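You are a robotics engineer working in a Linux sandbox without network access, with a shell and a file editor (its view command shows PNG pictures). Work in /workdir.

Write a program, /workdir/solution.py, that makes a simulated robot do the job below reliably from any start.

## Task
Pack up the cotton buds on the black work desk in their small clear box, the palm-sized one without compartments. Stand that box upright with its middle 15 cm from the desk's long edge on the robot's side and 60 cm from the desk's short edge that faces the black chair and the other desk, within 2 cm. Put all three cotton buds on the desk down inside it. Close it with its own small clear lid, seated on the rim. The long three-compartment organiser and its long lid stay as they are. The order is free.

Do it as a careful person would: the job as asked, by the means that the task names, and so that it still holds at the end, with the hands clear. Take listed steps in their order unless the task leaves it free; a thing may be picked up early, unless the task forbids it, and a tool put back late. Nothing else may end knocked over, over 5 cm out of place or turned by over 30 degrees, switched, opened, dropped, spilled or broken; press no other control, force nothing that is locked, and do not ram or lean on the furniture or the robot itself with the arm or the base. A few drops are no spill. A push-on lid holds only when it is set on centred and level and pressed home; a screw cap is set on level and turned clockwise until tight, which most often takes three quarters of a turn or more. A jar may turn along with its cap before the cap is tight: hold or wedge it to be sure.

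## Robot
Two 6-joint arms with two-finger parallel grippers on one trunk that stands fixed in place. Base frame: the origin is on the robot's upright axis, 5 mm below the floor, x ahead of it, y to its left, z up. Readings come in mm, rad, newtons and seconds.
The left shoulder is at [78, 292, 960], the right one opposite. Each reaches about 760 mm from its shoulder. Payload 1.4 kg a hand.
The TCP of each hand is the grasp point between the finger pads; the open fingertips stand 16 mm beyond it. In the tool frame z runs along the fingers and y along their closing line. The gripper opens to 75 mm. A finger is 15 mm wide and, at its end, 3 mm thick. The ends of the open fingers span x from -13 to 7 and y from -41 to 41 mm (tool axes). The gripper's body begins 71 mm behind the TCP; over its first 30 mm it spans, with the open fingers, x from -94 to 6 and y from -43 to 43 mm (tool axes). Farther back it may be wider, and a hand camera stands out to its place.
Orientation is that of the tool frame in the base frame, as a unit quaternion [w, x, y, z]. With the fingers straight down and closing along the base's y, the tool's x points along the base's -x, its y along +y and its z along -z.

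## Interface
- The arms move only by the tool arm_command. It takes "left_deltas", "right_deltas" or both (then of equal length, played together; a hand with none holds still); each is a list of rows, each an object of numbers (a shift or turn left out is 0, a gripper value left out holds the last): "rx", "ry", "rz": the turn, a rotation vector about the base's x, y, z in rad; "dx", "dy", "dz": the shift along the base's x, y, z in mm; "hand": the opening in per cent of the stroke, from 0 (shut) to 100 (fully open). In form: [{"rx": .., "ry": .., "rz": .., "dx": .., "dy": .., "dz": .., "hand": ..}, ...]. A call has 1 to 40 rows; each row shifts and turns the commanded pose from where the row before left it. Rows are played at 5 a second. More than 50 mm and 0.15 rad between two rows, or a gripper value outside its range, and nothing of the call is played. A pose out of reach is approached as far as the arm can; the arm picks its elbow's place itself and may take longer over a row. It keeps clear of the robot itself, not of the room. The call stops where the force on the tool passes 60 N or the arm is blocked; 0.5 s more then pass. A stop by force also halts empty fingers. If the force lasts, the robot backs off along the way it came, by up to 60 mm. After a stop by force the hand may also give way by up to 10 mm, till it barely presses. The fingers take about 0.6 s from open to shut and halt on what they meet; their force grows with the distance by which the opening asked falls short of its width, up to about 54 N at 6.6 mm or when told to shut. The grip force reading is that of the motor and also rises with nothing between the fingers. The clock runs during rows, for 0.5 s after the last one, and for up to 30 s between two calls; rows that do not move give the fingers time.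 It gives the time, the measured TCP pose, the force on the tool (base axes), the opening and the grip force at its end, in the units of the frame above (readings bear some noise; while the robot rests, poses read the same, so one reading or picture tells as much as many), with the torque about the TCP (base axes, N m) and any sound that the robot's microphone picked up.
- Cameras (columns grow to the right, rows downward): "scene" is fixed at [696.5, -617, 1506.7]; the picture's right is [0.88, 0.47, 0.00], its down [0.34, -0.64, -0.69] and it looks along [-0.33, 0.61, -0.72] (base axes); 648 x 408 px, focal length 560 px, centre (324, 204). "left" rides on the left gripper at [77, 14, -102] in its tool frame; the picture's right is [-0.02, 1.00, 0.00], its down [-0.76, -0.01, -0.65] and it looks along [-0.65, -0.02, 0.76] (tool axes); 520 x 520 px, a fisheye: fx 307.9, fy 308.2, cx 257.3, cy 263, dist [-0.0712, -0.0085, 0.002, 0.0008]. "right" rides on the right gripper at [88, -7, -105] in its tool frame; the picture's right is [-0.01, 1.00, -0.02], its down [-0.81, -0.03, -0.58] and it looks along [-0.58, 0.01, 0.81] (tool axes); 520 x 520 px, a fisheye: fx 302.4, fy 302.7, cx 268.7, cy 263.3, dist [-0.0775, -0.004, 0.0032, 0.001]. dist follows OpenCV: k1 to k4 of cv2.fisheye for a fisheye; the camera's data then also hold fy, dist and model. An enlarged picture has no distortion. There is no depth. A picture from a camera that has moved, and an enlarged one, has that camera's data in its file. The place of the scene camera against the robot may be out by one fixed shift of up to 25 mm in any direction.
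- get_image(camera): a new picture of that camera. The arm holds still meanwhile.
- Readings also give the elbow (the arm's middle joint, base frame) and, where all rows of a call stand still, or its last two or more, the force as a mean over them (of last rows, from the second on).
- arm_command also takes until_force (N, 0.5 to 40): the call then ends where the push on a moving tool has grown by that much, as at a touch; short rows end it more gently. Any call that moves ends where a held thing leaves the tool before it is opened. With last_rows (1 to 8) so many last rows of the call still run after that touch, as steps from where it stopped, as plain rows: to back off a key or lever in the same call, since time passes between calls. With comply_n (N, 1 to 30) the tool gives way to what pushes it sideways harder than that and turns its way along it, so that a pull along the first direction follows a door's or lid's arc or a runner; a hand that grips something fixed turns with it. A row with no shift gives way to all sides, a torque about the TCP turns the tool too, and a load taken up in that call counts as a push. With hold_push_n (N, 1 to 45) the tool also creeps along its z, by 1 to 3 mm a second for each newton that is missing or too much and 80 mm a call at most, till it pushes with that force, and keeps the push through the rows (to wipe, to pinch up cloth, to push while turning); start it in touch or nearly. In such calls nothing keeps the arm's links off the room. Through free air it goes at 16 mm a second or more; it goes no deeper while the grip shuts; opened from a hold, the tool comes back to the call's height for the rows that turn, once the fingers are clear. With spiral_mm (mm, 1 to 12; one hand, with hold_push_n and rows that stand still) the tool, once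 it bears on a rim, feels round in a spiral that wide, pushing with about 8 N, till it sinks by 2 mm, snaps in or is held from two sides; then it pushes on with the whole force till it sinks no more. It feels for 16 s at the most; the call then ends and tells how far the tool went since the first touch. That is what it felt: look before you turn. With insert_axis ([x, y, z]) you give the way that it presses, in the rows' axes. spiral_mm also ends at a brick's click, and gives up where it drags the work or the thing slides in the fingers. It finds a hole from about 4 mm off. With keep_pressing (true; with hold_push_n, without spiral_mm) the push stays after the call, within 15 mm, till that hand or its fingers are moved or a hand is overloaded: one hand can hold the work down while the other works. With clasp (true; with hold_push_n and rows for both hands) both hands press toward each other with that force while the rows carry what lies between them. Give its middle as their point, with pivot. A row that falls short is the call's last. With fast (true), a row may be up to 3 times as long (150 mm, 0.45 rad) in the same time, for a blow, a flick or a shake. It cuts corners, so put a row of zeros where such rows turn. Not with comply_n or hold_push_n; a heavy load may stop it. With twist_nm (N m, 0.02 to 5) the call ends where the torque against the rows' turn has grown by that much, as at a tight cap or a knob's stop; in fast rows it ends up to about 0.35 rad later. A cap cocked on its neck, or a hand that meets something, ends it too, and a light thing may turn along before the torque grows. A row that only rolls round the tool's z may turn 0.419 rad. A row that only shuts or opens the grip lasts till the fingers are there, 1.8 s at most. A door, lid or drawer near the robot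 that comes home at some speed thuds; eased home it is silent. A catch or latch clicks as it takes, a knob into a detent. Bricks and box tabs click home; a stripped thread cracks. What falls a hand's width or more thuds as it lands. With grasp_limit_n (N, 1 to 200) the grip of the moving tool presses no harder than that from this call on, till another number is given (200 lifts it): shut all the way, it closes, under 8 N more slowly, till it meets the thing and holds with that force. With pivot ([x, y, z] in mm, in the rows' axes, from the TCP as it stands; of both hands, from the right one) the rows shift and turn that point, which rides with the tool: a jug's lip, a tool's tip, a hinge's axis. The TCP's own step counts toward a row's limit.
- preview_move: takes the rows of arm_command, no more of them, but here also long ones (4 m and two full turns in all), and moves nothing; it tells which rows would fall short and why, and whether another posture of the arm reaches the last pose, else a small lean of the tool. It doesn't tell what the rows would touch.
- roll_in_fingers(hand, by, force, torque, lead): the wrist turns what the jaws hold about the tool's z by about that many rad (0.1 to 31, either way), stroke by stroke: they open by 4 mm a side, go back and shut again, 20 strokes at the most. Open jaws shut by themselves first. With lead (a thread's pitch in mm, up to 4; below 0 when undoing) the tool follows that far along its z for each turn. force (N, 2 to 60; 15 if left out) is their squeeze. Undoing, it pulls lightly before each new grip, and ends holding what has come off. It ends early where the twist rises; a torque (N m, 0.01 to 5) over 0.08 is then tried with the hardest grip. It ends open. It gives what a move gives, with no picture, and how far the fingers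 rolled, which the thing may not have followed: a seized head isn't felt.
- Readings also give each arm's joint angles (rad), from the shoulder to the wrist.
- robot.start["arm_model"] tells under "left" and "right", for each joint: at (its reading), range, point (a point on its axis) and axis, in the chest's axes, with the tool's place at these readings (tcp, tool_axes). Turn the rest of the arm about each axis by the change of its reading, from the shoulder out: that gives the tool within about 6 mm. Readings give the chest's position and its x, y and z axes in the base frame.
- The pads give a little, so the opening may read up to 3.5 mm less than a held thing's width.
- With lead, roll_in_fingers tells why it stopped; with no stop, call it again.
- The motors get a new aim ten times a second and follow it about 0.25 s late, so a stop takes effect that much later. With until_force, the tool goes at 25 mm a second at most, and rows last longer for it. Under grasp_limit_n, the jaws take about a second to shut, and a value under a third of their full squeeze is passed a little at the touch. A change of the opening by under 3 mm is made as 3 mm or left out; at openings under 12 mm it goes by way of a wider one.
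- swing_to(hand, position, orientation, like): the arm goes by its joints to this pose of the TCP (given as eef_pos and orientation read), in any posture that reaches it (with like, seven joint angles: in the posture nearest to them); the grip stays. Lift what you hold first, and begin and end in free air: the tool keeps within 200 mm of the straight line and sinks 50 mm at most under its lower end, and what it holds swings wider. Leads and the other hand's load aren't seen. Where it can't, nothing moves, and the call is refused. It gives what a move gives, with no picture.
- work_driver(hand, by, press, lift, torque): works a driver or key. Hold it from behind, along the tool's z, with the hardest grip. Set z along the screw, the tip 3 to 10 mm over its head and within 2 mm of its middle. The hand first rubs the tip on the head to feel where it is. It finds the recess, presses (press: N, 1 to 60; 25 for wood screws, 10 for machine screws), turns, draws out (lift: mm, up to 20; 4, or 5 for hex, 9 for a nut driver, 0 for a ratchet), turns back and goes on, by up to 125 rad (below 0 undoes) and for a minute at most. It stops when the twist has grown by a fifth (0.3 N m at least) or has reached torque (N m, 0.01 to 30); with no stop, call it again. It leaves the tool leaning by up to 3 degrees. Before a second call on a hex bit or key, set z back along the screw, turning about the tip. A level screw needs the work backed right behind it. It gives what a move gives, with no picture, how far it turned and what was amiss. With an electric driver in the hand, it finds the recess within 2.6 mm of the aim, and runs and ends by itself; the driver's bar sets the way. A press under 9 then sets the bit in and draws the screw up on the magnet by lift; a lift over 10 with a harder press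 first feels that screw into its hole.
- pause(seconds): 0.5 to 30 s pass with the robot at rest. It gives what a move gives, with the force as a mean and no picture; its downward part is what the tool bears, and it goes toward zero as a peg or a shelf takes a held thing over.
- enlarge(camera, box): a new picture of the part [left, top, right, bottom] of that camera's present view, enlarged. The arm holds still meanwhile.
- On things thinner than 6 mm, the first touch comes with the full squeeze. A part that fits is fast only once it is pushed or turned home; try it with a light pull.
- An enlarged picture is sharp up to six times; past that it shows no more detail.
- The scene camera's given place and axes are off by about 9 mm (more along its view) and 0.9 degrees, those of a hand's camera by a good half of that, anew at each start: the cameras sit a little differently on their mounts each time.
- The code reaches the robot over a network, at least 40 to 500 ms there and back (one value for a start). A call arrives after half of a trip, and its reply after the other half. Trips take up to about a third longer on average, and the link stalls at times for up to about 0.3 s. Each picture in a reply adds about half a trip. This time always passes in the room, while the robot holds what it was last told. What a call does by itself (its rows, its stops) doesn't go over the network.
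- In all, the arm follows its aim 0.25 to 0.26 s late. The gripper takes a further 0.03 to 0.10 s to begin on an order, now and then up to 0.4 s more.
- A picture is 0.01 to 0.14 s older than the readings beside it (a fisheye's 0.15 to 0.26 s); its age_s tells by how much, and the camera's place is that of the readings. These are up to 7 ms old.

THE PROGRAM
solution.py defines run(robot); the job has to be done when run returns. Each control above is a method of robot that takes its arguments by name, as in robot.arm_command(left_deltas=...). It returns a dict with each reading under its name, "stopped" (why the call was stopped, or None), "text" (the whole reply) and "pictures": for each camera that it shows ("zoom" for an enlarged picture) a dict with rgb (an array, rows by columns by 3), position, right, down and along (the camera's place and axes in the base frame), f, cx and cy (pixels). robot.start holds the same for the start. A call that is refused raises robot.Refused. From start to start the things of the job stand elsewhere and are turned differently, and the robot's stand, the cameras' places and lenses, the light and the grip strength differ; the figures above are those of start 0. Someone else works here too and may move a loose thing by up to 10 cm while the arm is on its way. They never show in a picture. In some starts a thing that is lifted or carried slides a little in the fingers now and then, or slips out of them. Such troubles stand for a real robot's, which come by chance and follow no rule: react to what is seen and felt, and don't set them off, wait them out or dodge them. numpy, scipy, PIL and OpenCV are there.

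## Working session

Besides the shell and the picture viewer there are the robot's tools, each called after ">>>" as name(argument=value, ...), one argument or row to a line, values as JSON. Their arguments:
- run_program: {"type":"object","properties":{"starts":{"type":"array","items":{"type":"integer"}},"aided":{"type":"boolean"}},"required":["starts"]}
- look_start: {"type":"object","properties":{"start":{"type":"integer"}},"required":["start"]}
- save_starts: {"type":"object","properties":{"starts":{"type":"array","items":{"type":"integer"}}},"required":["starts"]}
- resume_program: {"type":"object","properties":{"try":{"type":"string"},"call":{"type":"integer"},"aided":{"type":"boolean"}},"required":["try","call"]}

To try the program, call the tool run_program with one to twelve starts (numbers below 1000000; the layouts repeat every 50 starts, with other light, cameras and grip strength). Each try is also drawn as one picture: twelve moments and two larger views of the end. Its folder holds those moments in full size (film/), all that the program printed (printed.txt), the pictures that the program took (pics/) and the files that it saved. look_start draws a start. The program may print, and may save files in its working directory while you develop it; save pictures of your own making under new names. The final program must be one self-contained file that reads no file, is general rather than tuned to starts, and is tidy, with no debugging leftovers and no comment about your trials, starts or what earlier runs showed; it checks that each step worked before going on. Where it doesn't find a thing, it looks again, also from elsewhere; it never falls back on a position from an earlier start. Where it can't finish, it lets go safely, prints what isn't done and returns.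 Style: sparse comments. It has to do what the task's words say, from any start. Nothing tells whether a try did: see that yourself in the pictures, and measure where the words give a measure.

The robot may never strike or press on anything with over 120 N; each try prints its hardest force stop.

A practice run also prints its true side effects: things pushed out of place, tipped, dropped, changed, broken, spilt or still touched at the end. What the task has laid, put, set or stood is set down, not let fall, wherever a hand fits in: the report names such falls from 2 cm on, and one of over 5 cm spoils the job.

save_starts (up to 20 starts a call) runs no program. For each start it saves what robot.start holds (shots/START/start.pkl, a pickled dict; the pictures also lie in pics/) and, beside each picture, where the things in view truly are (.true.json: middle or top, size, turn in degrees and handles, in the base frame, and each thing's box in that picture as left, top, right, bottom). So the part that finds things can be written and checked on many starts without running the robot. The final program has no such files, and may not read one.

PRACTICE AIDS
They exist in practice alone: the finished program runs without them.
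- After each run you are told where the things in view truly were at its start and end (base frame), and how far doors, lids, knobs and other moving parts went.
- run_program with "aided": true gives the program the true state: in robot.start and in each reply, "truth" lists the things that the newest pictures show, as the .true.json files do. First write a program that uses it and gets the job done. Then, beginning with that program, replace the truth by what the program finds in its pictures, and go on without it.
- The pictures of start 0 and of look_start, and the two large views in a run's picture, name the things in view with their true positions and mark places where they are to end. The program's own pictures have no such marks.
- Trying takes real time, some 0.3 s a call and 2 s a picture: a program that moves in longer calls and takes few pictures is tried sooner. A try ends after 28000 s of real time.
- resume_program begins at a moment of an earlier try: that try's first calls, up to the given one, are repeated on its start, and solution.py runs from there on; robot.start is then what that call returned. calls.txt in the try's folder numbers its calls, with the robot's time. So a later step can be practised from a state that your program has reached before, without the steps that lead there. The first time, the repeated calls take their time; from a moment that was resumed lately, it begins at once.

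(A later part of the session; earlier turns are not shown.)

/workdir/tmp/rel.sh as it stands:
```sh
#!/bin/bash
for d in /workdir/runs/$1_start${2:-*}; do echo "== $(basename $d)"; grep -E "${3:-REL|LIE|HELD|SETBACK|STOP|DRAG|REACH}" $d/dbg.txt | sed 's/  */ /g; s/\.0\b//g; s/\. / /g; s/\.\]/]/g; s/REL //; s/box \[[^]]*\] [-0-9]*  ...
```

```bash
cd /workdir; cat dev/geo.py dev/arm.py; cat tmp/judge.py
```

```text
import re
from contextlib import suppress
from itertools import chain, islice, product

import numpy as np
import cv2
from scipy import ndimage
from scipy.spatial.transform import Rotation

UP = np.array([0., 0., 1.])
inv = np.linalg.inv


def unit(v):
    return v / np.linalg.norm(v, axis=-1, keepdims=True)


def rot(v):
    return Rotation.from_rotvec(v).as_matrix()


def rotvec(R):
    return Rotation.from_matrix(R).as_rotvec()


def frame(R=np.eye(3), p=(0, 0, 0)):
    T = np.eye(4)
    T[:3, :3], T[:3, 3] = R, p
    return T


def flat(x, y, z, yaw):
    return frame(rot(UP * yaw), (x, y, z))


def twist(v):
    return frame(rot(v[3:]), v[:3])


def untwist(T):
    return np.r_[T[:3, 3], rotvec(T[:3, :3])]


def apply(T, P):
    return np.asarray(P, float) @ T[:3, :3].T + T[:3, 3]


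def yaw_of(T):
    return np.arctan2(T[1, 0], T[0, 0])
from vis import *  #dev


JOINTS = [0, 1, 3, 4, 5, 6]
DOWN = np.diag([-1., 1., -1.])
STROKE = 75.
TIP = np.array([6., 0., 16.])
CLEAR_RAY = np.array([-0.26, 0., 0.966])


class Setback(Exception):
    """A step went wrong; the job may go on after a fresh look."""


class GiveUp(Exception):
    """The job cannot go on."""


class Belief:
    """Kalman filter over the robot's calibration errors and the places of things."""

    def __init__(self):
        self.x, self.cov, self.slots = np.zeros(0), np.zeros((0, 0)), {}

    def __getitem__(self, name):
        return self.x[self.slots[name]]

    def __contains__(self, name):
        return name in self.slots

    def set(self, name, mean, sigma):
        if name not in self.slots:
            n = len(sigma)
            self.slots[name] = np.arange(n) + len(self.x)
            self.x, self.cov = np.pad(self.x, (0, n)), np.pad(self.cov, (0, n))
        self.fade(name, 0., sigma)
        self.x[self.slots[name]] = mean

    def fade(self, name, keep, sigma):
        k = self.slots[name]
        self.x[k] *= keep
        self.cov[k] *= keep
        self.cov[:, k] *= keep
        self.cov[k, k] += (1 - keep ** 2) * np.square(sigma)

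    def update(self, names, residual, gate=np.inf):
        """Takes in residual() = 0, given in standard deviations, unless it is over gate of them off."""
        k = np.concatenate([self.slots[n] for n in names])
        prior = self.x.copy()
        for _ in range(3):
            r = residual()
            H = np.zeros((len(r), len(prior)))
            for i in k:
                self.x[i] += 1e-5
                H[:, i] = (residual() - r) / 1e-5
                self.x[i] -= 1e-5
            surprise = -r - H @ (prior - self.x)
            weight = inv(H @ self.cov @ H.T + np.eye(len(r)))
            gain = self.cov @ H.T @ weight
            self.x = prior + gain @ surprise
        self.misfit = np.sqrt(surprise @ weight @ surprise)
        if self.misfit > gate:
            self.x = prior
            return False
        rest = np.eye(len(prior)) - gain @ H
        self.cov = rest @ self.cov @ rest.T + gain @ gain.T
        return True


class Chain:
    """Kinematics of one arm, in the frame of its readings."""

    def __init__(self, model, chest):
        self.model, self.chest = model, frame(p=chest)
        self.at = np.array(model['at'])[JOINTS]
        self.low, self.high = np.array(model['range'])[JOINTS].T
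        self.side = -np.sign(model['axis'][0][2])
        _, points, tool = self.joints(np.array([0, 0, 1, 1, 1, 0]) * np.pi / 2)
        self.base, self.shoulder = points[0, :2], points[1] - np.r_[points[0, :2], 0]
        self.upper, fore = points[2, 2] - points[1, 2], points[3] - points[2]
        self.fore, self.crook = np.linalg.norm(fore), np.arctan2(fore[2], fore[0])
        self.drop = points[3, 2] - points[4, 2]
        self.wrist = apply(inv(tool), np.r_[points[3, :2], points[4, 2]])
        self.low[2] = self.crook + 0.15

    def joints(self, q):
        T, axes, points = self.chest, [], []
        for j, turn in zip(JOINTS, q - self.at):
            axis, point = unit(np.array(self.model['axis'][j])), np.array(self.model['point'][j])
            axes.append(T[:3, :3] @ axis)
            points.append(apply(T, point))
            R = rot(axis * turn)
            T = T @ frame(R, point - R @ point)
        return np.array(axes), np.array(points), T @ frame(np.array(self.model['tool_axes']).T, self.model['tcp'])

    def forward(self, q):
        return self.joints(q)[2]

    def solve(self, T):
        """Joint angles for a tool pose, and how far (mm) the arm could still stretch there."""
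        w = apply(T, self.wrist)
        bearing = np.arctan2(*(w[:2] - self.base)[::-1])
        R = rot(UP * -bearing) @ T[:3, :3]
        pitch, swing = np.arctan2(R[0, 2], R[2, 2]) % (2 * np.pi), np.arcsin(np.clip(R[1, 2], -1, 1))
        rolled = (rot((0, pitch - np.pi, 0)) @ rot((swing, 0, 0)) @ DOWN).T @ R
        r = np.linalg.norm(w[:2] - self.base) - self.shoulder[0] - self.drop * np.sin(pitch)
        z = w[2] - self.shoulder[2] - self.drop * np.cos(pitch)
        a, b = self.upper, self.fore
        bend = np.arccos(np.clip((r * r + z * z - a * a - b * b) / (2 * a * b), -1, 1))
        lean = np.arctan2(r, z) - np.arctan2(b * np.sin(bend), a + b * np.cos(bend))
        q = np.array([-self.side * bearing, lean, bend + self.crook, pitch - lean - bend - self.crook,
                      np.pi / 2 + self.side * swing, -self.side * yaw_of(rolled)])
        return q, a + b - np.hypot(r, z)

    def reaches(self, T, spare=8., margin=0.08):
        q, slack = self.solve(T)
        return slack >= spare and np.all((q > self.low + margin) & (q < self.high - margin))

    def error_modes(self, q):
        """Tool shifts and turns due to joint offsets, sag under weight and a misplaced base."""
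        axes, points, tool = self.joints(q)
        tcp, eye = tool[:3, 3], np.eye(3)
        by_joint = np.c_[np.cross(axes, tcp - points), axes].T
        loads = [(1.2, points[1:3].mean(axis=0)), (1.0, points[2:4].mean(axis=0)),
                 (1.4, apply(tool, (-40, 0, -130)))]
        torque = [sum(kg * np.cross(c - points[j], -0.01 * UP) @ axes[j] for kg, c in loads[j - 1:]) for j in (1, 2, 3)]
        tilt = np.c_[np.cross(eye[:2], tcp - points[0]), eye[:2]].T
        return np.hstack([by_joint, by_joint[:, 1:4] * torque, np.eye(6)[:, :3], tilt])


class Camera:
    """A camera whose true pose, eye(), depends on the belief's states."""

    def __init__(self, robot, belief, name):
        self.robot, self.belief, self.name = robot, belief, name
        self.lens = robot.start['pictures'][name]

    def look(self, points=None, margin=0., eye=None):
        """The whole picture, or an enlarged one of the points (None if they are out of sight)."""
        eye = self.eye() if eye is None else eye
        if points is None:
            return View(self.robot.get_image(camera=self.name)['pictures'][self.name], eye)
        whole = View(self.lens, eye)
        uv, pad = whole.project(points), margin / whole.pixel_mm(np.mean(points, axis=0))
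        box = np.clip([uv.min(axis=0) - pad, uv.max(axis=0) + pad], 0, whole.grey.shape[::-1]).astype(int)
        if np.min(box[1] - box[0]) < 12:
            return None
        view = View(self.robot.enlarge(camera=self.name, box=box.ravel().tolist())['pictures']['zoom'], eye)
        VIEWS.append((len(LOG) - 1, view.T))  #dbg
        return view


class Scene(Camera):
    def __init__(self, robot, belief):
        super().__init__(robot, belief, 'scene')
        self.given, self.states = camera_frame(self.lens), ['scene']
        belief.set('scene', 0., [15, 15, 20, .015, .015, .015])

    def eye(self):
        return self.given @ twist(self.belief['scene'])


def shifted(T, shift, turn=(0, 0, 0)):
    return frame(rot(turn) @ T[:3, :3], T[:3, 3] + shift)


def difference(A, B):
    return np.r_[A[:3, 3] - B[:3, 3], rotvec(A[:3, :3] @ B[:3, :3].T)]


def straight(start, end, step=25.):
    d = difference(end, start)
    n = int(max(np.linalg.norm(d[:3]) / step, np.linalg.norm(d[3:]) / 0.12)) + 1
    return [shifted(start, d[:3] * k / n, d[3:] * k / n) for k in range(1, n + 1)]


class Arm(Camera):
    """One arm with its camera. Poses are true ones unless they are called readings or aims."""

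    MODE_SIGMA = [.015, .04, .03, .04, .03, .04, .003, .005, .02, 8, 8, 8, .01, .01]
    LOCAL_SIGMA = [1.5, 1.5, 1., .004, .004, .004]
    MOUNT_SIGMA = [4, 4, 10, .008, .008, .008]
    STIFFNESS = np.array([80, 80, 80, 20, 15, 15]) * 1e3
    LEAD = np.array([.03, 0, 0, 0, .04, .04])

    def __init__(self, robot, belief, name):
        super().__init__(robot, belief, name)
        self.chain = Chain(robot.start['arm_model'][name], robot.start['chest position'])
        self.side = self.chain.side
        self.states = [name + ' ' + s for s in ('modes', 'local', 'mount')]
        for state, sigma in zip(self.states, (self.MODE_SIGMA, self.LOCAL_SIGMA, self.MOUNT_SIGMA)):
            belief.set(state, 0., sigma)
        self.note(robot.start)
        self.aim, self.seen_at, self.parked = self.reading, self.q, False
        self.mount = inv(self.reading) @ camera_frame(self.lens)
        for x, y in ((380, 300), (380, 0), (480, 200)):
            modes = self.chain.error_modes(self.chain.solve(frame(DOWN, (x, self.side * y, 800)))[0])
            belief.update(self.states[:1], lambda: modes[:3] @ belief[self.states[0]] / (8, 8, 4))

    def note(self, reply):
        w, x, y, z = reply[self.name + '_orientation']
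        self.reading = frame(Rotation.from_quat([x, y, z, w]).as_matrix(), reply[self.name + '_eef_pos'])
        self.q = self.chain.solve(self.reading)[0]
        self.modes = self.chain.error_modes(self.q)
        self.width = reply[self.name + '_grip_width']
        self.force = np.array(reply[self.name + '_contact_force'])

    def corrected(self, reading, modes):
        e = modes @ self.belief[self.states[0]] + self.belief[self.states[1]]
        return shifted(reading, e[:3], e[3:])

    def as_read(self, T):
        reading = T
        for _ in range(3):
            modes = self.chain.error_modes(self.chain.solve(reading)[0])
            reading = T @ inv(self.corrected(reading, modes)) @ reading
        return reading

    @property
    def pose(self):
        return self.corrected(self.reading, self.modes)

    @property
    def eye_mount(self):
        return self.mount @ twist(self.belief[self.states[2]])

    def eye(self):
        return self.pose @ self.eye_mount

    def look(self, *args, **kwargs):
        # What the error model leaves over holds only near the posture in which it was seen.
        moved = np.linalg.norm((self.q - self.seen_at) / (1, 1, 1, 1, 1, 2))
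        self.belief.fade(self.states[1], np.exp(-moved / 1.5), self.LOCAL_SIGMA)
        self.seen_at = self.q
        return super().look(*args, **kwargs)

    def reaches(self, T, spare=12.):
        return self.chain.reaches(self.as_read(T), spare)

    def distance(self, P):
        return np.linalg.norm(P[:2] - self.chain.base)

    def bearing(self, P):
        return np.arctan2(*(P[:2] - self.chain.base)[::-1])

    def facing(self, T):
        """The same thing's pose with its x leading away from this arm."""
        return T @ flat(0, 0, 0, np.pi * (T[:2, 0] @ (T[:2, 3] - self.chain.base) < 0))

    def near_side(self, T):
        """1 if the y of the thing at T leads toward this arm, else -1."""
        return np.sign(T[:2, 1] @ (self.chain.base - T[:2, 3]))

    def leaning(self, P, tilt, roll):
        return rot(UP * self.bearing(P)) @ rot((0, -tilt, 0)) @ rot(UP * roll) @ DOWN

    def vantage(self, P, distance, roll):
        """Pose from which the camera sees P from about that far, as steeply as the reach allows."""
        for tilt, scale in product(np.arange(0, 0.95, 0.1), (1, 0.85, 1.2)):
            R = self.leaning(P, tilt, roll)
            T = frame(R, P - R @ (scale * distance * CLEAR_RAY + self.mount[:3, 3]))
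            if apply(T, [(6, -41, 16), (6, 41, 16)])[:, 2].min() > P[2] + 35 and self.reaches(T):
                return T
        return None

    def rows(self, aims):
        self.parked = False
        for T in aims:
            step = difference(T, self.aim)
            self.aim = shifted(self.aim, step[:3], step[3:])
            yield dict(zip(('dx', 'dy', 'dz', 'rx', 'ry', 'rz'), step.tolist()))

    def play(self, aims, opening=None, **options):
        for i in range(0, len(aims), 40):
            rows = list(self.rows(aims[i:i + 40]))
            if opening is not None:
                rows[0]['hand'] = float(100 * opening / STROKE)
            reply = self.robot.arm_command(**{self.name + '_deltas': rows}, **options)
            self.note(reply)
            shortfall = max(map(float, re.findall(r'short by ([\d.]+) mm', reply['text'])), default=0)
            if reply['stopped'] or shortfall > 5:
                self.aim = self.reading
                raise Setback(reply['stopped'] or 'a pose was out of reach')

    def grip(self, opening, force=200):
        self.play([self.aim] * 4, opening, grasp_limit_n=force)

    def shift(self, by, step=10.):
        way = straight(self.aim, self.eased(shifted(self.aim, by)), step)
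        self.play(way + way[-1:])

    def lift(self, height):
        """Rises after a way down. The first step only takes up the joints' friction, which would draw the hand in."""
        slack = 6 * np.r_[unit(self.aim[:2, 3] - self.chain.base), 0] + 15 * UP
        start = self.eased(shifted(self.aim, slack + UP * max(0, self.reading[2, 3] - self.aim[2, 3])))
        way = straight(self.aim, start, 12) + straight(start, self.eased(shifted(start, height * UP)), 10)
        r0 = self.reading  #dbg
        self.play(way + way[-1:])
        dbg('   lift', height, rot(-UP * self.bearing(r0[:3, 3])) @ (self.reading - r0)[:3, 3], np.degrees(rot(-UP * self.bearing(r0[:3, 3])) @ difference(self.reading, r0)[3:]))

    def strained(self, force, steps=8):
        """Aims that bend the soft joints till the fingertips, where they stand, push with that much more force."""
        axes, points, _ = self.chain.joints(self.q)
        bend = np.sum(axes * np.cross(apply(self.reading, TIP) - points, force), axis=1) / self.STIFFNESS
        q = self.chain.solve(self.aim)[0]
        rest = inv(self.chain.forward(q)) @ self.aim
        return [self.chain.forward(q + bend * (k + 1) / steps) @ rest for k in range(steps)]

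    def eased(self, aim):
        """The aim, drawn in as far as the arm needs."""
        inward = np.r_[unit(self.chain.base - aim[:2, 3]), 0]
        options = (shifted(aim, inward * d) for d in range(0, 120, 3))
        return next((T for T in options if self.chain.reaches(shifted(T, 10 * UP), 2, 0.02)), aim)

    def curved(self, start, end, step=35.):
        """Way by the joints, at heights that run evenly from start to end."""
        a, b = self.chain.solve(start)[0], self.chain.solve(end)[0]
        n = int(max(np.linalg.norm(end[:3, 3] - start[:3, 3]) / step, np.abs(b - a).max() / 0.13)) + 1
        while True:
            way = [self.chain.forward(a + (b - a) * k / n) for k in range(1, n)] + [end.copy()]
            for k, T in enumerate(way, 1):
                T[2, 3] = start[2, 3] + (end[2, 3] - start[2, 3]) * k / n
            steps = np.array([difference(B, A) for A, B in zip([start] + way, way)])
            if np.all(np.linalg.norm(steps.reshape(-1, 2, 3), axis=2) < (1.2 * step, 0.14)):
                return way
            if n > 200:
                raise Setback('no way was found')
            n += 1 + n // 5

    def go(self, T, level=0., opening=None, within=None, step=35.):
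        """Goes to T, travelling no lower than level. Every joint arrives from the same side each time,
        so that friction and play repeat; with within (mm), the arrival is repeated till it is that close."""
        goal = self.as_read(T)
        level += goal[2, 3] - T[2, 3]
        above = self.eased(shifted(goal, UP * max(20, level - goal[2, 3])))
        lead = self.chain.forward(self.chain.solve(above)[0] + self.LEAD)
        for _ in range(6 if within else 1):
            risen = self.eased(shifted(self.aim, UP * max(0, level - self.aim[2, 3])))
            way = straight(self.aim, risen, step) + self.curved(risen, lead, step) + [lead]
            way += straight(lead, above, 8) + [above] + straight(above, shifted(goal, UP * 8), step)
            self.play(way + straight(way[-1], goal, 3) + [goal], opening)
            self.aim = self.reading
            error = np.linalg.norm(difference(goal, self.reading) * (1, 1, .3, 20, 20, 40))
            dbg('go', difference(goal, self.reading)[:3], error)
            if not within or error < within:
                return
        if error > within + 3:
            raise Setback('the hand did not get to its place')

    def park(self):
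        if not self.parked:
            self.go(frame(rot((0, -0.15, 0)) @ DOWN, (280, self.side * 450, 990)), 890, STROKE)
            self.parked = True

    def calibrate(self):
        """Finds where the camera sits on its bracket, from the fingertips that it sees."""
        seen = 0
        for opening, sides in ((STROKE, (-1, 1)), (0, (0,))):
            self.grip(opening)
            for side in sides:
                tip = TIP + (0, side * (self.width / 2 + 1), 0)
                view = self.look([tip - 8 * UP], 22, self.eye_mount)
                pixel = find_tip(view, tip)

                def residual():
                    view.T = self.eye_mount
                    return (view.project(tip) - pixel) * view.pixel_mm(tip) / 0.25
                seen += pixel is not None and self.belief.update(self.states[2:], residual, 4.5)
                dbg('tip', self.belief.misfit, self.belief[self.states[2]])
        return seen == 3
"""lines: start | box x y z yaw | desk x y z yaw | 3 x bud x y z | lid x y z yaw"""
import sys,json,glob,numpy as np
size=next(t for f in sorted(glob.glob('shots/*/pics/*scene.true.json'))[:1] for t in (lambda j: j if isinstance(j,list) else next(v for v in j.values() if isinstance(v,list)))(json.load(open(f))) if t['name']=='work desk')['size']
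for l in sys.stdin:
    if not l.strip(): continue
    v=np.array(l.replace('|',' ').split(),float); B,D,U,L=v[1:5],v[5:9],v[9:18].reshape(3,3),v[18:22]
    ax=lambda a:np.array([[np.cos(a),np.sin(a)],[-np.sin(a),np.cos(a)]])
    p=ax(np.radians(D[3]))@(B[:2]-D[:2]); short,long_=size[0]/2-p[0],size[1]/2+p[1]
    e=np.hypot(short-600,long_-150); e2=np.hypot(short-596.5,long_-146)
    ins=sum(np.all(abs(ax(np.radians(B[3]))@(u[:2]-B[:2]))<(12,29)) and u[2]<B[2]+2 for u in U)
    rel=L[:3]-B[:3]; dy=(L[3]-B[3]+90)%180-90
    ok=max(e,e2)<=20 and ins==3 and abs(rel[:2]).max()<=1 and 9<=rel[2]<=10 and abs(dy)<=1 and 9<=B[2]-D[2]<=11
    print(int(v[0]),'OK ' if ok else 'BAD','edges %.0f %.0f off %.0f (mark %.0f)'%(long_,short,e,e2),'buds',ins,'lid',rel,dy)
```

```bash
cd /workdir; grep -E "SETBACK|TAKE|ON |REL|LIE|TIP|VERDICT|PRESS" runs/122_start616/printed.txt | cut -c1-200 | head -90; ls runs/122_start616
```

```text
VERDICT goal [ 2. -2.] buds 3 lid [ 0.  0. 10.] 0 setbacks 7 sets 6 presses 4
calls.txt
dbg.txt
film
film.png
log.pkl
pics
printed.txt
solution.py
views.pkl
```

```bash
cd /workdir; cat tmp/chain.sh tmp/seg.sh; cat dev/rec.py; for d in runs/122_*; do echo $d $(grep -h -E "VERDICT" $d/*.txt | cut -c1-150); done
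```

```text
#!/bin/bash
bash /workdir/tmp/rel.sh $1 "${2:-*}" "REL|SETBACK|unreach" | cut -c1-70 | awk '/^==/{printf "\n%s ", $2; next} {gsub(/^\[[0-9]*\] /,""); sub(/ belief.*/,""); sub(/ lid \[/," ["); sub(/tilt /,"t"); printf "| %s ", $0}'; echo
#!/bin/bash
awk -F'[][]' -v a=$2 -v b=$3 '$2>=a && $2<=b' /workdir/runs/$1/dbg.txt | grep -vE "${4:-\] go |misfit|lift|wood}" | sed 's/  */ /g; s/\.0\b//g' | cut -c1-150


import pickle as _pickle, os as _os
LOG = []
_OUT = []
VIEWS = []
def dbg(*a):
    np.set_printoptions(precision=2, suppress=True, linewidth=200)
    _OUT.append('[%d] ' % (len(LOG) - 1) + ' '.join(str(round(float(v), 2)) if isinstance(v, (float, np.floating)) else str(v) for v in a))
class EndOfLog(BaseException): pass
class Rec:
    def __init__(s, robot, old=()):
        s.r = robot; s.old = old; s.start = old[0][2] if old else robot.start
        s.Refused = robot.Refused if robot else RuntimeError; LOG.append(('start', {}, s.start))
    def __getattr__(s, n):
        def f(**k):
            if len(LOG) < len(s.old):
                m, _, out = s.old[len(LOG)]
                if m != n: dbg('REPLAY DIFFERS', n, m); raise EndOfLog
            elif s.r is None: raise EndOfLog
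            else: out = getattr(s.r, n)(**k)
            LOG.append((n, k, out))
            if out.get('stopped'): dbg('STOP', out['stopped'])
            if 'out of reach' in out['text']: dbg('REACH', [l for l in out['text'].split('\n') if 'out of reach' in l][0][:260])
            return out
        return f
def truth(name):
    for n, k, r in LOG[::-1]:
        t = [t for t in r.get('truth', []) if t['name'] == name]
        if t: return t
    return []
def offline(name):
    del LOG[:], _OUT[:], VIEWS[:]
    try: _run(Rec(None, _pickle.load(open('/workdir/runs/%s/log.pkl' % name, 'rb'))))
    except EndOfLog: pass
    return _OUT
def run(robot):
    old = ()
    if robot.start['t'] > 0.5 and open('/workdir/resume.txt').read().strip():
        name, call = open('/workdir/resume.txt').read().split()
        old = _pickle.load(open('/workdir/runs/%s/log.pkl' % name, 'rb'))[:int(call) + 1]
    try: _run(Rec(robot, old))
    finally:
        _pickle.dump(LOG, open('log.pkl', 'wb')); _pickle.dump(dict(VIEWS), open('views.pkl', 'wb')); open('dbg.txt', 'w').write('\n'.join(_OUT) + '\n')
runs/122_start527 VERDICT goal [14. -8.] buds 3 lid [ 1. 0. 10.] 0 setbacks 3 sets 1 presses 1
runs/122_start601 VERDICT goal [-3. -2.] buds 3 lid [ 0. 0. 10.] 0 setbacks 0 sets 1 presses 1
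runs/122_start607 VERDICT goal [ 3. -0.] buds 3 lid [ 1. 0. 10.] 0 setbacks 0 sets 1 presses 1
runs/122_start608 VERDICT goal [ 4. -5.] buds 3 lid [ 0. 0. 10.] 0 setbacks 0 sets 1 presses 1
runs/122_start616 VERDICT goal [ 2. -2.] buds 3 lid [ 0. 0. 10.] 0 setbacks 7 sets 6 presses 4
runs/122_start629 VERDICT goal [1. 4.] buds 3 lid [ 0. 0. 10.] 0 setbacks 0 sets 1 presses 1
runs/122_start636 VERDICT goal [4. 5.] buds 3 lid [ 0. 0. 10.] 0 setbacks 1 sets 1 presses 1
runs/122_start643 VERDICT goal [ 2. -2.] buds 3 lid [ 0. 0. 10.] 0 setbacks 0 sets 1 presses 1
runs/122_start648 VERDICT goal [ 4. -5.] buds 3 lid [ 0. 0. 10.] 0 setbacks 0 sets 1 presses 1
runs/122_start657 VERDICT goal [ 4. -3.] buds 3 lid [0. 0. 9.] 0 setbacks 0 sets 1 presses 1
runs/122_start664 VERDICT goal [ 8. -1.] buds 3 lid [0. 0. 9.] 0 setbacks 0 sets 1 presses 1
runs/122_start690 VERDICT goal [2. 4.] buds 3 lid [0. 0. 9.] 0 setbacks 0 sets 1 presses 1
```

```bash
cd /workdir; grep -E "SETBACK|TAKE|\] ON |REL|LIE|TIP|VERDICT|PRESS" runs/122_start616/dbg.txt | sed 's/  */ /g' | cut -c1-170 | head -110
```

```text
[55] TAKE box right 0.1 59.7 [ 1.28 -0.75 17.7 ] [2.8 1.4 4.2]
[101] TAKE box right 0.1 59.7 [ 0.68 -0.25 17.59] [-0.7 -0.1 4.5]
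[124] SETBACK the bud is not in the fingers
[190] TAKE box right 0.1 59.7 [ 1.79 -0.32 17. ] [1.9 1.6 4. ]
[208] TAKE lid right 0.2 66.6 [-1.03 -0.78 17.88] [-4.8 -1.9 2.7]
[214] ON [-3.36 -2.76 19.83 0.17 -0.11 -0. ] [-1.5 0. 1.5]
[217] REL FREE box [435.0, -208.0] 4.0 lid [-4. -5. 15.] 0.0 tilt 6 [14. 35.] belief [-1. 1.]
[223] REL NUDGE box [431.0, -175.0] 4.0 lid [-8. 2. 15.] 10.0 tilt 0 [20. 29.] belief [4. 3.]
[231] LIE 0.99 19.52 [-0.38 0.35 57. ]
[235] TAKE lid right 0.1 66.8 [-0.58 -0.6 13.98] [-0.9 0.2 0.9]
[241] ON [-3.38 -3.22 23.67 0.15 -0.07 -0.24] [-0.5 0.2 3.9]
[244] REL FREE box [431.0, -173.0] 4.0 lid [-5. -4. 14.] -1.0 tilt 6 [14. 35.] belief [-2. -1.]
[249] REL NUDGE box [426.0, -144.0] 8.0 lid [-13. 16. 13.] 11.0 tilt 7 [13. 34.] belief [ 8. -8.]
[257] LIE 12.33 17.59 [-4.74 5.19 56.56]
[262] REL NUDGE box [432.0, -162.0] 14.0 lid [-13. -4. 12.] 0.0 tilt 4 [14. 30.] belief [ 4. -2.]
[270] LIE 8.77 16.18 [-4.68 -0.2 56.81]
[274] TAKE lid right 0.1 66.8 [-1.14 -0.23 14.39] [-0.2 0.9 1.5]
[277] SETBACK the box was moved
[290] LIE 9.01 15.99 [-4.77 -0.13 56.8 ]
[294] TAKE lid right 0.1 66.8 [-0.17 -0.17 16.12] [-0.3 0.4 2.2]
[300] ON [-2.87 -2.57 20.55 0.17 0.05 0.06] [0.2 0.8 3.4]
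[303] REL FREE box [432.0, -157.0] 18.0 lid [-12. -4. 12.] 1.0 tilt 4 [14. 30.] belief [-3. 2.]
[308] REL NUDGE box [424.0, -125.0] 17.0 lid [-13. -4. 12.] 0.0 tilt 4 [14. 30.] belief [-7. 10.]
[316] LIE 8.27 15.99 [-4.33 -0.17 56.83]
[320] TAKE lid right 0.1 66.8 [-1.05 -0.02 15.12] [-0.5 1. 0.8]
[323] SETBACK the box was moved
[338] LIE 8.1 16.06 [-4.29 -0.32 56.84]
[343] REL NUDGE box [462.0, -114.0] 16.0 lid [-12. -4. 12.] 0.0 tilt 4 [14. 30.] belief [-1. 2.]
[349] PRESS [ 1.18 0.33 43.06] [6.5 3.1 5.3]
[351] REL PRESSED box [462.0, -115.0] 16.0 lid [-12. -3. 12.] -1.0 tilt 4 [14. 30.] belief [-2. 1.]
[359] LIE 8.48 16.37 [-4.66 -0.63 56.81]
[364] TAKE lid right 0.1 66.8 [-2.14 -0.03 14.65] [ 0.4 -0.5 2.3]
[367] SETBACK the box was moved
[380] LIE 8.46 16.39 [-4.65 -0.6 56.81]
[384] TAKE lid right 0.1 66.8 [-1.06 -0.22 13.89] [1.1 0.5 0.7]
[390] ON [-2.53 -2.98 20.44 0.11 -0.23 0.21] [-1.2 1.2 2.5]
[393] REL FREE box [449.0, -119.0] 18.0 lid [-12. -4. 12.] 0.0 tilt 4 [14. 30.] belief [-2. 1.]
[398] REL NUDGE box [438.0, -84.0] 15.0 lid [-12. -3. 12.] -1.0 tilt 4 [14. 30.] belief [-4. 5.]
[406] LIE 7.71 16.44 [-4.3 -0.66 56.83]
[411] TAKE lid right 0.1 66.8 [-3.05 -0.95 13.71] [-1.4 0. 0.9]
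[414] SETBACK the box was moved
[427] LIE 7.59 16.68 [-4.23 -0.68 56.84]
[432] TAKE lid right 0.1 66.8 [-1.53 -1. 14.32] [-0.1 0. 1.4]
[438] ON [-1.88 -2.66 20.28 0.44 -0.52 0.04] [2.3 2.1 1.8]
[441] REL FREE box [441.0, -90.0] 18.0 lid [-12. -4. 12.] -1.0 tilt 4 [14. 30.] belief [-3. 1.]
[446] REL NUDGE box [430.0, -55.0] 16.0 lid [-12. -4. 12.] 0.0 tilt 4 [14. 30.] belief [-4. 6.]
[454] LIE 7.64 16.61 [-4.29 -0.93 56.83]
[459] TAKE lid right 0.1 66.8 [-1.28 0.02 14.12] [-2. -0.5 0.9]
[462] SETBACK the box was moved
[478] TAKE lid right 0.1 66.8 [-1.11 -0.39 12.8 ] [0.8 1.7 2.1]
[484] ON [-2.95 -3.88 19.2 0.22 -0.44 -0.13] [0.5 1.4 2.4]
[487] REL FREE box [440.0, -59.0] 17.0 lid [-13. -4. 12.] -1.0 tilt 4 [14. 30.] belief [-9. -0.]
[492] REL NUDGE box [428.0, -24.0] 12.0 lid [-13. -3. 12.] 0.0 tilt 4 [14. 30.] belief [-9. 4.]
[500] LIE 7.78 17.0 [-4.5 -0.55 56.81]
[505] REL NUDGE box [466.0, -15.0] 11.0 lid [-13. -3. 12.] 0.0 tilt 4 [14. 30.] belief [-6. -0.]
[510] PRESS [ 1.02 -0.21 42.53] [7.1 5.2 5. ]
[512] REL PRESSED box [465.0, -16.0] 12.0 lid [-13. -2. 12.] -1.0 tilt 4 [14. 30.] belief [-7. 0.]
[520] LIE 7.88 16.95 [-4.63 -0.55 56.81]
[525] REL NUDGE box [507.0, -7.0] 10.0 lid [-12. -2. 12.] 0.0 tilt 4 [14. 30.] belief [-9. -1.]
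[531] PRESS [ 0.77 1.05 43.31] [6.4 4.6 4. ]
[535] REL PRESSED box [507.0, -7.0] 10.0 lid [-12. -2. 12.] 0.0 tilt 4 [14. 30.] belief [-8. 0.]
[543] LIE 7.95 17.76 [-4.54 -0.48 56.81]
[548] TAKE lid right 0.2 66.8 [-3.75 -1.13 14.18] [-1.1 -0.3 1.5]
[551] SETBACK the box was moved
[564] LIE 7.36 17.5 [-4.29 -0.64 56.83]
[568] TAKE lid right 0.93 66.8 [-30.69 -0.55 12.56] [-0.3 -0.4 1.7]
[569] TIP [-71.71 -79.99 2.5 0. 0. -0.8 ]
[572] REL TIPPED box [464.0, -117.0] -37.0 lid [ 6. -5. 16.] 1.0 tilt 71 [ 15. 107.] belief [-54. 31.]
[572] STATE TIPPED [464.0, -117.0, 804.0] tilts 74 71 foot 759.0 rel [-13.2 -0.4 11.9] [-8. -9. 2.] tcp [438. 188. 849.] 66.5
[574] REL PUSHED 0.6 0.2 -1.5 box [464.0, -117.0] -37.0 lid [ 6. -5. 16.] 0.0 tilt 71 [ 14. 107.] belief [-54. 31.]
[576] REL PUSHED 0.8 0.0 -2.9 box [463.0, -117.0] -37.0 lid [ 7. -5. 14.] 0.0 tilt 71 [ 12. 105.] belief [-54. 31.]
[578] REL PUSHED -0.5 -2.3 -10.9 box [458.0, -116.0] -36.0 lid [ 9. -6. 4.] -3.0 tilt 72 [ 2. 96.] belief [-51. 31.]
[582] REL FREED box [425.0, -91.0] -35.0 lid [ 0. 0. 11.] -1.0 tilt 1 [15. 26.] belief [-9. 0.]
[587] PRESS [ 0.07 1.23 41.06] [ 2.3 -0.1 5.4]
[589] REL PRESSED box [424.0, -91.0] -35.0 lid [ 0. 0. 10.] -1.0 tilt 0 [15. 24.] belief [-7. 0.]
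[597] LIE 2.02 15.04 [-0.28 0.23 56.99]
```

```bash
cd /workdir; grep -E "edge|GOAL|DRAG|SETBACK" runs/122_start527/dbg.txt | sed 's/  */ /g' | cut -c1-170 | head -60; echo; for d in runs/1[01]*_start* runs/122_*; do grep -h VERDICT $d/printed.txt 2>/dev/null | sed 's/VERDICT goal \[//; s/\].*//' ; done | awk '{d=sqrt($1*$1+$2*$2); n++; sx+=$1; sy+=$2; qx+=$1*$1; qy+=$2*$2; if(d>10) big=big" "d} END{print n, sx/n, sy/n, sqrt(qx/n), sqrt(qy/n), big}'
```

```text
[33] edge 0 True 1.58 goal err [-5.92 12.85]
[33] edge 1 True 0.07 goal err [-4.47 -0.2 ]
[35] edge 1 True 1.99 goal err [ 5.44 -5.2 ]
[37] edge 0 True 0.66 goal err [ 4.43 -5.39]
[144] SETBACK the bud is not in the fingers
[157] DRAG left 0.5 1.4 [692.72 244.04] [637.83 293.67]
[168] SETBACK a bud lay out of reach
[207] SETBACK the box was moved
[233] DRAG left 0.5 1.4 [601.03 -15.08] [564.6 -25.9]
[299] GOAL [ -6.53 -184.87 14.38] [ 7.06 -6.17]
[299] DRAG left 0.4 1.4 [521.73 -93.93] [528.26 90.94]
[309] GOAL [-6.98 2.93 14.71] [ 7.06 -6.17]
[309] DRAG left 0.1 1.4 [521.28 93.87] [528.26 90.94]
[319] GOAL [ 2.78 -3.24 15.15] [ 7.06 -6.17]

12 3.75 -1.25 5.43906 4.0104  16.1245
```

```bash
cd /workdir; df -h . | tail -1; ls runs | sed 's/_.*//' | sort -n | uniq -c | tr '\n' ' '; echo; for d in runs/*_start*; do if [ -f $d/dbg.txt ] && grep -q "GOAL.*\] \[" $d/dbg.txt; then echo -n "$(basename $d) "; grep -h VERDICT $d/printed.txt | sed 's/ buds.*//' | tr '\n' ' '; grep -B3 GOAL $d/dbg.txt | tail -4 | sed 's/  */ /g' | awk '/see/{printf "%s ", $3} /err/{sub(/.*err/,""); printf "liderr %s ", $0} /GOAL/{sub(/.*GOAL/,""); printf "GOAL %s", $0}'; echo; fi; done
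```

```text
/dev/vda        252G   26G   56G  32% /
     10 050       8 051      12 052       1 053       1 054       8 055       1 056       1 057      12 058       1 059       1 060       3 061      12 062       1 063       1 064      12 065       1 066       8 067       6 068       6 069       8 070      10 071      12 072       1 073       6 074       4 075      12 076      10 077      10 078       1 079       1 080       1 081       1 082      12 083       1 084       1 085       1 086       1 087       1 088       1 089       1 090       1 091       1 092       1 093       1 094       1 095       1 096       1 097       1 098       1 099       1 100       1 101       1 102       1 103       1 104       1 105       1 106       1 107       1 108       1 109       1 110       1 111       1 112      12 113      12 114      12 115       1 116      12 122 
050_start18 VERDICT goal [  1. -10.] left liderr  [ 40.26 149.06 -0.84 -0.08] GOAL  [ 2.86 -0.78 15.67] [ 0.44 -11.31]
050_start24 VERDICT goal [ 1. -6.] left liderr  [-0.43 2.06 -1.47 -0.08] GOAL  [ 2.09 2.93 15.25] [-1.47 -6.16]
050_start26 VERDICT goal [-1. -2.] left liderr  [ 0.37 -0.82 -1.58 0.29] GOAL  [ 0.83 0.44 14.93] [-1.08 -2.98]
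050_start52 VERDICT goal [3. 1.] right liderr  [-1.39 -2.54 1.9 0.88] GOAL  [ 3.74 0.48 17.55] [-1.02 -1.71]
050_start58 VERDICT goal [ 1. -7.] left liderr  [-0.54 2.89 0.23 -0.34] GOAL  [ 3.89 1.53 15.25] [-3.58 -5.54]
050_start59 VERDICT goal [ 1. -3.] left liderr  [ 0.98 -1.4 -1.17 -0.26] GOAL  [ 3.52 0.45 14.64] [-0.49 -4.99]
050_start65 VERDICT goal [ 2. -3.] left liderr  [ 36.63 158.72 -1. 0.34] GOAL  [ 4.72 1.31 14.94] [-2.05 -2.74]
050_start77 VERDICT goal [-2. -6.] left liderr  [ 7.26 177.37 -0.57 0.23] GOAL  [-0.71 -1.56 15.36] [ 1.17 -7.07]
050_start78 VERDICT goal [ 0. -6.] left liderr  [-3.67 1.45 -2.51 -0.05] GOAL  [ 2.21 2.95 13.71] [-5.78 -7.19]
052_start101 VERDICT goal [-4. -5.] left liderr  [-1.8 -1.83 -1.4 -0.2 ] GOAL  [-0.87 -2.21 14.63] [-4.84 -4.72]
052_start103 VERDICT goal [ 3. -2.] left liderr  [ 1.39 0.92 -2.48 -0.27] GOAL  [ 3.92 0.48 14.59] [ 0.66 -1.56]
052_start104 VERDICT goal [-1. -4.] left liderr  [ 1.72 2.27 -1.49 -0.48] GOAL  [ 1.74 -0.48 15.56] [-1.06 -1.13]
052_start105 VERDICT goal [ 2. -5.] left liderr  [ 3.62 0.5 -0.88 -0.41] GOAL  [ 3.43 0.34 15.08] [ 1.84 -4.41]
052_start106 VERDICT goal [2. 1.] right liderr  [-1.42 1.62 0.45 0.37] GOAL  [ 4.73 3.28 15.87] [-3.6 -0.73]
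052_start107 VERDICT goal [ 1. -6.] right liderr  [-1.17 0.44 -0.42 0.57] GOAL  [ 3.86 -1.59 15.85] [-2.98 -4.27]
052_start110 VERDICT goal [-0. -1.] right liderr  [-1.21 -0.46 -1.19 -0.01] GOAL  [ 2.72 1.91 15.31] [-4.15 -3.84]
052_start112 VERDICT goal [-3. -1.] left liderr  [-2.26 -4.75 -1.39 -0.29] GOAL  [-2.94 -0.67 14.85] [-2.47 -4.98]
052_start114 VERDICT goal [ 4. -5.] left liderr  [-3.34 3.63 -1.64 0.45] GOAL  [ 4.26 -0.85 15.5 ] [-3.81 -0.99]
052_start123 VERDICT goal [3. 1.] left liderr  [ 1.34 0.19 -0.36 -1.22] GOAL  [ 1.85 3.42 16.04] [ 2.14 -1.81]
052_start75 VERDICT goal [-2.  3.] left liderr  [-1.95 -4.76 -1.74 -0.05] GOAL  [-0.19 3.17 14.46] [-3.38 -4.66]
058_start101 VERDICT goal [-3. -7.] left liderr  [-1.84 0.7 -1.69 -0.05] GOAL  [ 0.23 -3.08 14.15] [-4.99 -4.32]
058_start109 VERDICT goal [-2. -4.] left liderr  [-2.03 -1.75 -2.49 0.65] GOAL  [ 0.77 -0.96 13.83] [-4.76 -3.94]
058_start111 VERDICT goal [ 8. -3.] left liderr  [ 50.39 -105.43 -1.37 0.48] GOAL  [ 5.05 -0.43 15.59] [ 4.98 -5.31]
058_start115 VERDICT goal [ 0. -1.] left liderr  [ 35.52 150.58 -0.31 -0.27] GOAL  [ 0.62 2.36 16.59] [-1.05 -1.92]
058_start116 VERDICT goal [ 2. -5.] left liderr  [-1.11 0.15 -2.35 -0.64] GOAL  [ 3.18 3.4 13.64] [-2.25 -8.4 ]
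058_start117 VERDICT goal [ 3. -2.] left liderr  [ 1.46 3.02 -1.33 -0.5 ] GOAL  [ 2.92 3.27 15.22] [ 1.74 -2.25]
058_start118 VERDICT goal [ 2. -7.] left liderr  [ 37.83 142.51 -0.19 -0.06] GOAL  [ 3.24 -1.85 14.72] [-2.37 -4.78]
058_start121 VERDICT goal [-6. -2.] left liderr  [ 4.63 2.91 -2.53 0.14] GOAL  [ 0.78 3.89 14.99] [-2.1 -3.27]
058_start171 VERDICT goal [ 0. -3.] left liderr  [ 2.62 2.25 -2.29 0.4 ] GOAL  [ 2.93 1.52 14.72] [-0.26 -2.55]
058_start21 VERDICT goal [ 0. -3.] left liderr  [ 0.72 1.46 -1.06 0.01] GOAL  [ 0.63 0.95 15.65] [ 0.15 -3.78]
058_start51 VERDICT goal [-3. -8.] left liderr  [-1.03 -0.02 -1.09 -0.02] GOAL  [-0.48 -2.44 14.62] [-3.47 -5.67]
058_start71 VERDICT goal [-1. -7.] left liderr  [ 1.48 1.51 -1.39 -0.16] GOAL  [ 0.26 -1.32 15.5 ] [ 0.28 -4.46]
062_start119 VERDICT goal [3. 1.] left liderr  [ 1.96 -0.83 -1.84 -0.52] GOAL  [ 2.15 1.2 15.02] [ 2.6 -1.37]
062_start120 VERDICT goal [ 2. -2.] left liderr  [-0.81 3.41 -2.32 0.2 ] GOAL  [ 3.68 -0.68 14.9 ] [-3.41 1.75]
062_start122 VERDICT goal [2. 2.] left liderr  [-3.31 0.77 -0.87 0.42] GOAL  [ 2.09 1.94 13.98] [-2.4 0.83]
062_start124 VERDICT goal [2. 1.] left liderr  [ 0.02 1.35 -1.99 0.29] GOAL  [ 1.25 2.67 14.21] [1. 0.68]
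062_start125 VERDICT goal [-1.  6.] left liderr  [-3.28 -4.73 -1.29 -0.26] GOAL  [ 0.02 2.78 14.8 ] [-3.11 -1.54]
062_start126 VERDICT goal [0. 5.] left liderr  [-0.21 -0.49 -1.75 0.02] GOAL  [ 2.16 3.14 14.97] [-1.17 1.34]
062_start127 VERDICT goal [ 2. -5.] left liderr  [ 16. 185.82 -0.05 0.61] GOAL  [ 3.28 -2.51 16.01] [ 0.52 -3.77]
062_start128 VERDICT goal [ 3. -0.] left liderr  [-4.82 0.69 -2.56 0.12] GOAL  [ 3.24 3.27 13.57] [-4.84 -1.91]
062_start129 VERDICT goal [2. 1.] left liderr  [-2.66 4.04 -0.84 -0.44] GOAL  [ 3.16 1.2 14.82] [-4.01 3.73]
062_start150 VERDICT goal [ 6. -1.] left liderr  [ 3.63 -1.78 -1.09 0.26] GOAL  [ 4.26 1.2 15.53] [ 5.56 -4. ]
062_start152 VERDICT goal [0. 9.] right liderr  [-1.68 -2.68 1.19 1.35] GOAL  [ 2.52 2.68 17.34] [-2.98 3.31]
062_start158 VERDICT goal [ 5. -6.] left liderr  [-3.08 2.79 -1.4 -0.38] GOAL  [ 3.69 -1.65 14.92] [-1.98 -0.9 ]
063_start150 VERDICT goal [ 5. -0.] left liderr  [ 3.82 -2.34 -1.27 -0.43] GOAL  [ 4.42 -0.94 15.62] [ 5.59 -2.42]
064_start150 VERDICT goal [6. 3.] left liderr  [ 4.04 -3.77 -0.72 -0.7 ] GOAL  [ 4.7 0.95 16.11] [ 5.53 -1.74]
065_start201 VERDICT goal [ 4. -2.] left liderr  [-1.8 0.15 -1.5 0.39] GOAL  [ 4.38 -1.12 14.73] [-2.03 -0.4 ]
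065_start202 VERDICT goal [3. 4.] right liderr  [ 0.09 -1.49 -0.31 -0.34] GOAL  [ 3.83 -2.85 15.25] [0.48 5.02]
065_start203 VERDICT goal [4. 6.] left liderr  [ 0.57 -0.12 -1.95 0.12] GOAL  [ 4.2 3.78 14.76] [0.18 2. ]
065_start204 VERDICT goal [2. 2.] left liderr  [-0.32 1.69 -1.94 -0.58] GOAL  [ 2.38 3.76 14.67] [-0.52 0.25]
065_start205 VERDICT goal [ 2. -2.] left liderr  [ 3.83 0.13 -1.76 0.39] GOAL  [ 3.45 -1.18 14.78] [ 2.72 -0.43]
065_start206 VERDICT goal [ 1. -5.] right liderr  [-0.6 1.85 -1.12 -0.1 ] GOAL  [ 3.37 -4.02 14.97] [-3.08 0.86]
065_start207 VERDICT goal [ 1. -4.] right liderr  [ 0.45 1.42 -1.74 0.63] GOAL  [ 3.13 -2.43 14.71] [-0.44 -0.15]
065_start208 VERDICT goal [3. 3.] left liderr  [-3.26 1.58 -0.32 0.63] GOAL  [ 3.51 2.41 15.39] [-2.98 2.83]
065_start210 VERDICT goal [1. 2.] right liderr  [-4.68 -0.65 0.35 0.98] GOAL  [ 2.63 1.01 16.78] [-5.24 1. ]
065_start212 VERDICT goal [3. 1.] left liderr  [-2.63 -0.32 -1.57 0. ] GOAL  [ 2.89 -2.64 14.55] [-1.73 2.99]
065_start213 VERDICT goal [ 1. -3.] left liderr  [-0.71 2.29 -2.11 -0.21] GOAL  [ 2.61 -0.41 13.88] [-1.18 0.03]
065_start214 VERDICT goal [ 4. -0.] left liderr  [-4.08 4.3 -1.41 0.05] GOAL  [ 1.81 -1.7 14.82] [-1.81 5.66]
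066_start201 VERDICT goal [ 3. -2.] left liderr  [-1.03 -0.38 -1.53 0.43] GOAL  [ 4.15 -1.88 14.68] [-2.03 -0.16]
067_start215 VERDICT goal [4. 1.] left liderr  [ 31.86 -58.38 -1.15 -0.05] GOAL  [ 4.07 1.79 14.58] [-0.42 0.45]
067_start216 VERDICT goal [ 4. -0.] left liderr  [ 25.82 122.7 -2.24 -0.04] GOAL  [ 5.22 0.39 13.35] [-3.61 0.93]
067_start221 VERDICT goal [-3. -1.] left liderr  [ 4.39 12.52 -1.87 0.11] GOAL  [-0.82 2.3 14.88] [2.45 8.22]
070_start214 VERDICT goal [2. 7.] left liderr  [-2.97 6.31 -1.9 0.29] GOAL  [ 0.93 5.39 14.65] [-1.83 7.58]
070_start217 VERDICT goal [-5.  5.] left liderr  [ 2.82 0.94 -2.57 -0.8 ] GOAL  [-1.22 4.39 14.68] [-0.16 1.44]
070_start218 VERDICT goal [2. 2.] left liderr  [53.94 3.34 -0. -0.62] GOAL  [ 1.67 5.37 14.78] [ 0.06 -3.41]
070_start219 VERDICT goal [1. 2.] left liderr  [ 0.02 -0.1 -1.45 0.23] GOAL  [ 0.28 2.49 14.87] [ 0.53 -0.93]
070_start222 VERDICT goal [4. 4.] left liderr  [-1.04 1.19 -2.64 -0.38] GOAL  [ 4.83 2.93 13.86] [-1.87 2.26]
070_start223 VERDICT goal [2. 3.] left liderr  [-0.48 0.87 -1.58 -1.27] GOAL  [ 2.37 3.03 14.87] [0.48 2.1 ]
072_start300 VERDICT goal [ 1. -2.] left liderr  [ 0.75 -0.37 -1.19 0.35] GOAL  [ 1.68 -2.01 15.5 ] [ 0.26 -0.38]
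072_start302 VERDICT goal [1. 8.] right liderr  [-0.2 -3. 0.56 0.83] GOAL  [ 3.42 3.01 16.37] [-1.4 1.66]
072_start304 VERDICT goal [1. 3.] left liderr  [-1.88 0.43 -2.22 0.49] GOAL  [ 1.03 3.98 14.38] [-1.72 -0.23]
072_start308 VERDICT goal [ 1. -0.] left liderr  [-9.72 1.72 -0.93 0.13] GOAL  [ 3.57 1.68 14.57] [-12.5 -0.3]
072_start309 VERDICT goal [-0.  4.] left liderr  [-1.9 -2.56 -2.75 -0.06] GOAL  [ 2.18 2.26 14.02] [-3.28 -1.2 ]
072_start312 VERDICT goal [-1. -0.] left liderr  [-2.58 -0.25 -1.79 -0.44] GOAL  [-0.02 1.34 14.45] [-3.76 -1.93]
072_start315 VERDICT goal [-0. -1.] left liderr  [19.25 15.37 -2.04 0.17] GOAL  [ 1.5 -0.17 14.4 ] [-2.46 -0.84]
072_start317 VERDICT goal [-6. -2.] left liderr  [ 3.01 0.83 -2.37 -0.68] GOAL  [-0.4 -1.66 14.69] [-2.78 0.39]
072_start321 VERDICT goal [ 0. -3.] left liderr  [ 2.42 0.88 -2.71 -0.3 ] GOAL  [ 2.11 -2.43 14.45] [0.55 0.3 ]
072_start324 VERDICT goal [5. 3.] left liderr  [-0.97 2.9 -2.96 0.14] GOAL  [ 4.63 3.24 13.57] [-0.36 2.66]
072_start327 VERDICT goal [ 1. -1.] left liderr  [ -1.16 -11.17 -1.18 -0.16] GOAL  [ 3.46 -1.03 15.34] [-0.81 -2.25]
072_start328 VERDICT goal [ 2. -4.] left liderr  [-5.22 -1.62 -2.93 0.71] GOAL  [ 3.19 -1.32 14.16] [-5.19 -4.64]
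073_start308 VERDICT goal [-1.  6.] left liderr  [-1.39 1.14 -0.39 -0.39] GOAL  [ 1.2 7.56 15.15] [-3.8 0.24]
074_start308 VERDICT goal [ 4. -1.] left liderr  [-1.46 2.9 -0.13 -0.28] GOAL  [ 4.11 2.51 15.43] [-1.77 0.06]
074_start326 VERDICT goal [0. 3.] left liderr  [ 0.45 -0.05 -2.05 0.13] GOAL  [ 1.43 1.08 14.71] [-0.79 1.85]
074_start352 VERDICT goal [ 0. 10.] right liderr  [ 1.83 -6.08 -0.78 1.94] GOAL  [ 1.86 -0.85 14.75] [0.19 4.44]
074_start371 VERDICT goal [0. 2.] left liderr  [ 2.03 4.45 -2.28 -0.81] GOAL  [ 0.35 5.25 14.73] [1.92 1.2 ]
074_start378 VERDICT goal [-3. -4.] left liderr  [ 4.76 -3.8 -1.74 3.87] GOAL  [-1.53 -1.52 14.82] [-3.49 -2.61]
075_start325 VERDICT goal [-8. -2.] left liderr  [-0.99 -1.7 -1.75 -0.26] GOAL  [-5.61 -1.56 14.91] [-3.19 -3.17]
075_start326 VERDICT goal [-3.  6.] left liderr  [ 0.81 0.35 -2.22 0.39] GOAL  [-1.55 5.34 14.5 ] [-0.44 0.99]
075_start352 VERDICT goal [ 4. -1.] right liderr  [-0.58 -2.72 -1.93 -1.1 ] GOAL  [ 4.57 -7.36 13.65] [0.07 3.31]
075_start371 VERDICT goal [-5.  2.] left liderr  [ 3.83 3.94 -2.96 0. ] GOAL  [-0.06 3.8 14.32] [-0.87 2.14]
079_start42 VERDICT goal [3. 5.] left liderr  [-1.35 -1.57 0.11 0.82] GOAL  [ 3.13 6.47 16.3 ] [-1.34 -2.71]
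080_start42 VERDICT goal [4. 5.] left liderr  [-0.5 -1.66 -0.88 0.2 ] GOAL  [ 4.42 5.07 15.5 ] [-0.78 -1.39]
122_start527 VERDICT goal [14. -8.] left liderr  [ 12.04 180.7 -0.66 -0.43] GOAL  [ 2.78 -3.24 15.15] [ 7.06 -6.17]
122_start601 VERDICT goal [-3. -2.] left liderr  [-2.39 0.27 -2.12 0.17] GOAL  [-1.11 1.96 14.52] [-4.14 -3.35]
122_start607 VERDICT goal [ 3. -0.] right liderr  [ 0.14 1.79 -0.57 0.18] GOAL  [ 4.76 2.19 15.86] [-0.38 -0.4 ]
122_start608 VERDICT goal [ 4. -5.] left liderr  [-1.56 -0.2 0.24 0.02] GOAL  [ 4.72 -3.03 15.88] [-2.48 -2.51]
122_start616 VERDICT goal [ 2. -2.] left liderr  [ 59.25 208.88 -0.79 0.59] GOAL  [ 3.83 1.97 14.82] [-8.79 -4.47]
122_start629 VERDICT goal [1. 4.] left liderr  [-0.41 1.38 -1.54 -0.11] GOAL  [ 3.33 3.25 14.89] [-2.93 2.02]
122_start636 VERDICT goal [4. 5.] left liderr  [-1.08 0.51 -1.07 0.84] GOAL  [ 3.26 -0.36 14.89] [-0.15 6.2 ]
122_start643 VERDICT goal [ 2. -2.] left liderr  [-1.09 1. -0.82 -0.09] GOAL  [ 2.17 -0.36 14.78] [-0.93 -0.38]
122_start648 VERDICT goal [ 4. -5.] left liderr  [ 0.23 3.38 -0.48 0.44] GOAL  [ 4.89 -1.97 15.29] [-0.47 0.67]
122_start657 VERDICT goal [ 4. -3.] right liderr  [ 0.34 3.61 -0.29 -0.26] GOAL  [ 4.87 -0.88 15.44] [-0.29 1.48]
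122_start664 VERDICT goal [ 8. -1.] left liderr  [-3.95 4.46 -1.94 1.49] GOAL  [ 5.79 0.35 15.36] [-1.67 2.77]
122_start690 VERDICT goal [2. 4.] left liderr  [-1.67 2.47 -1.49 -0.49] GOAL  [ 2.69 3.17 15.26] [-2.57 2.92]
```

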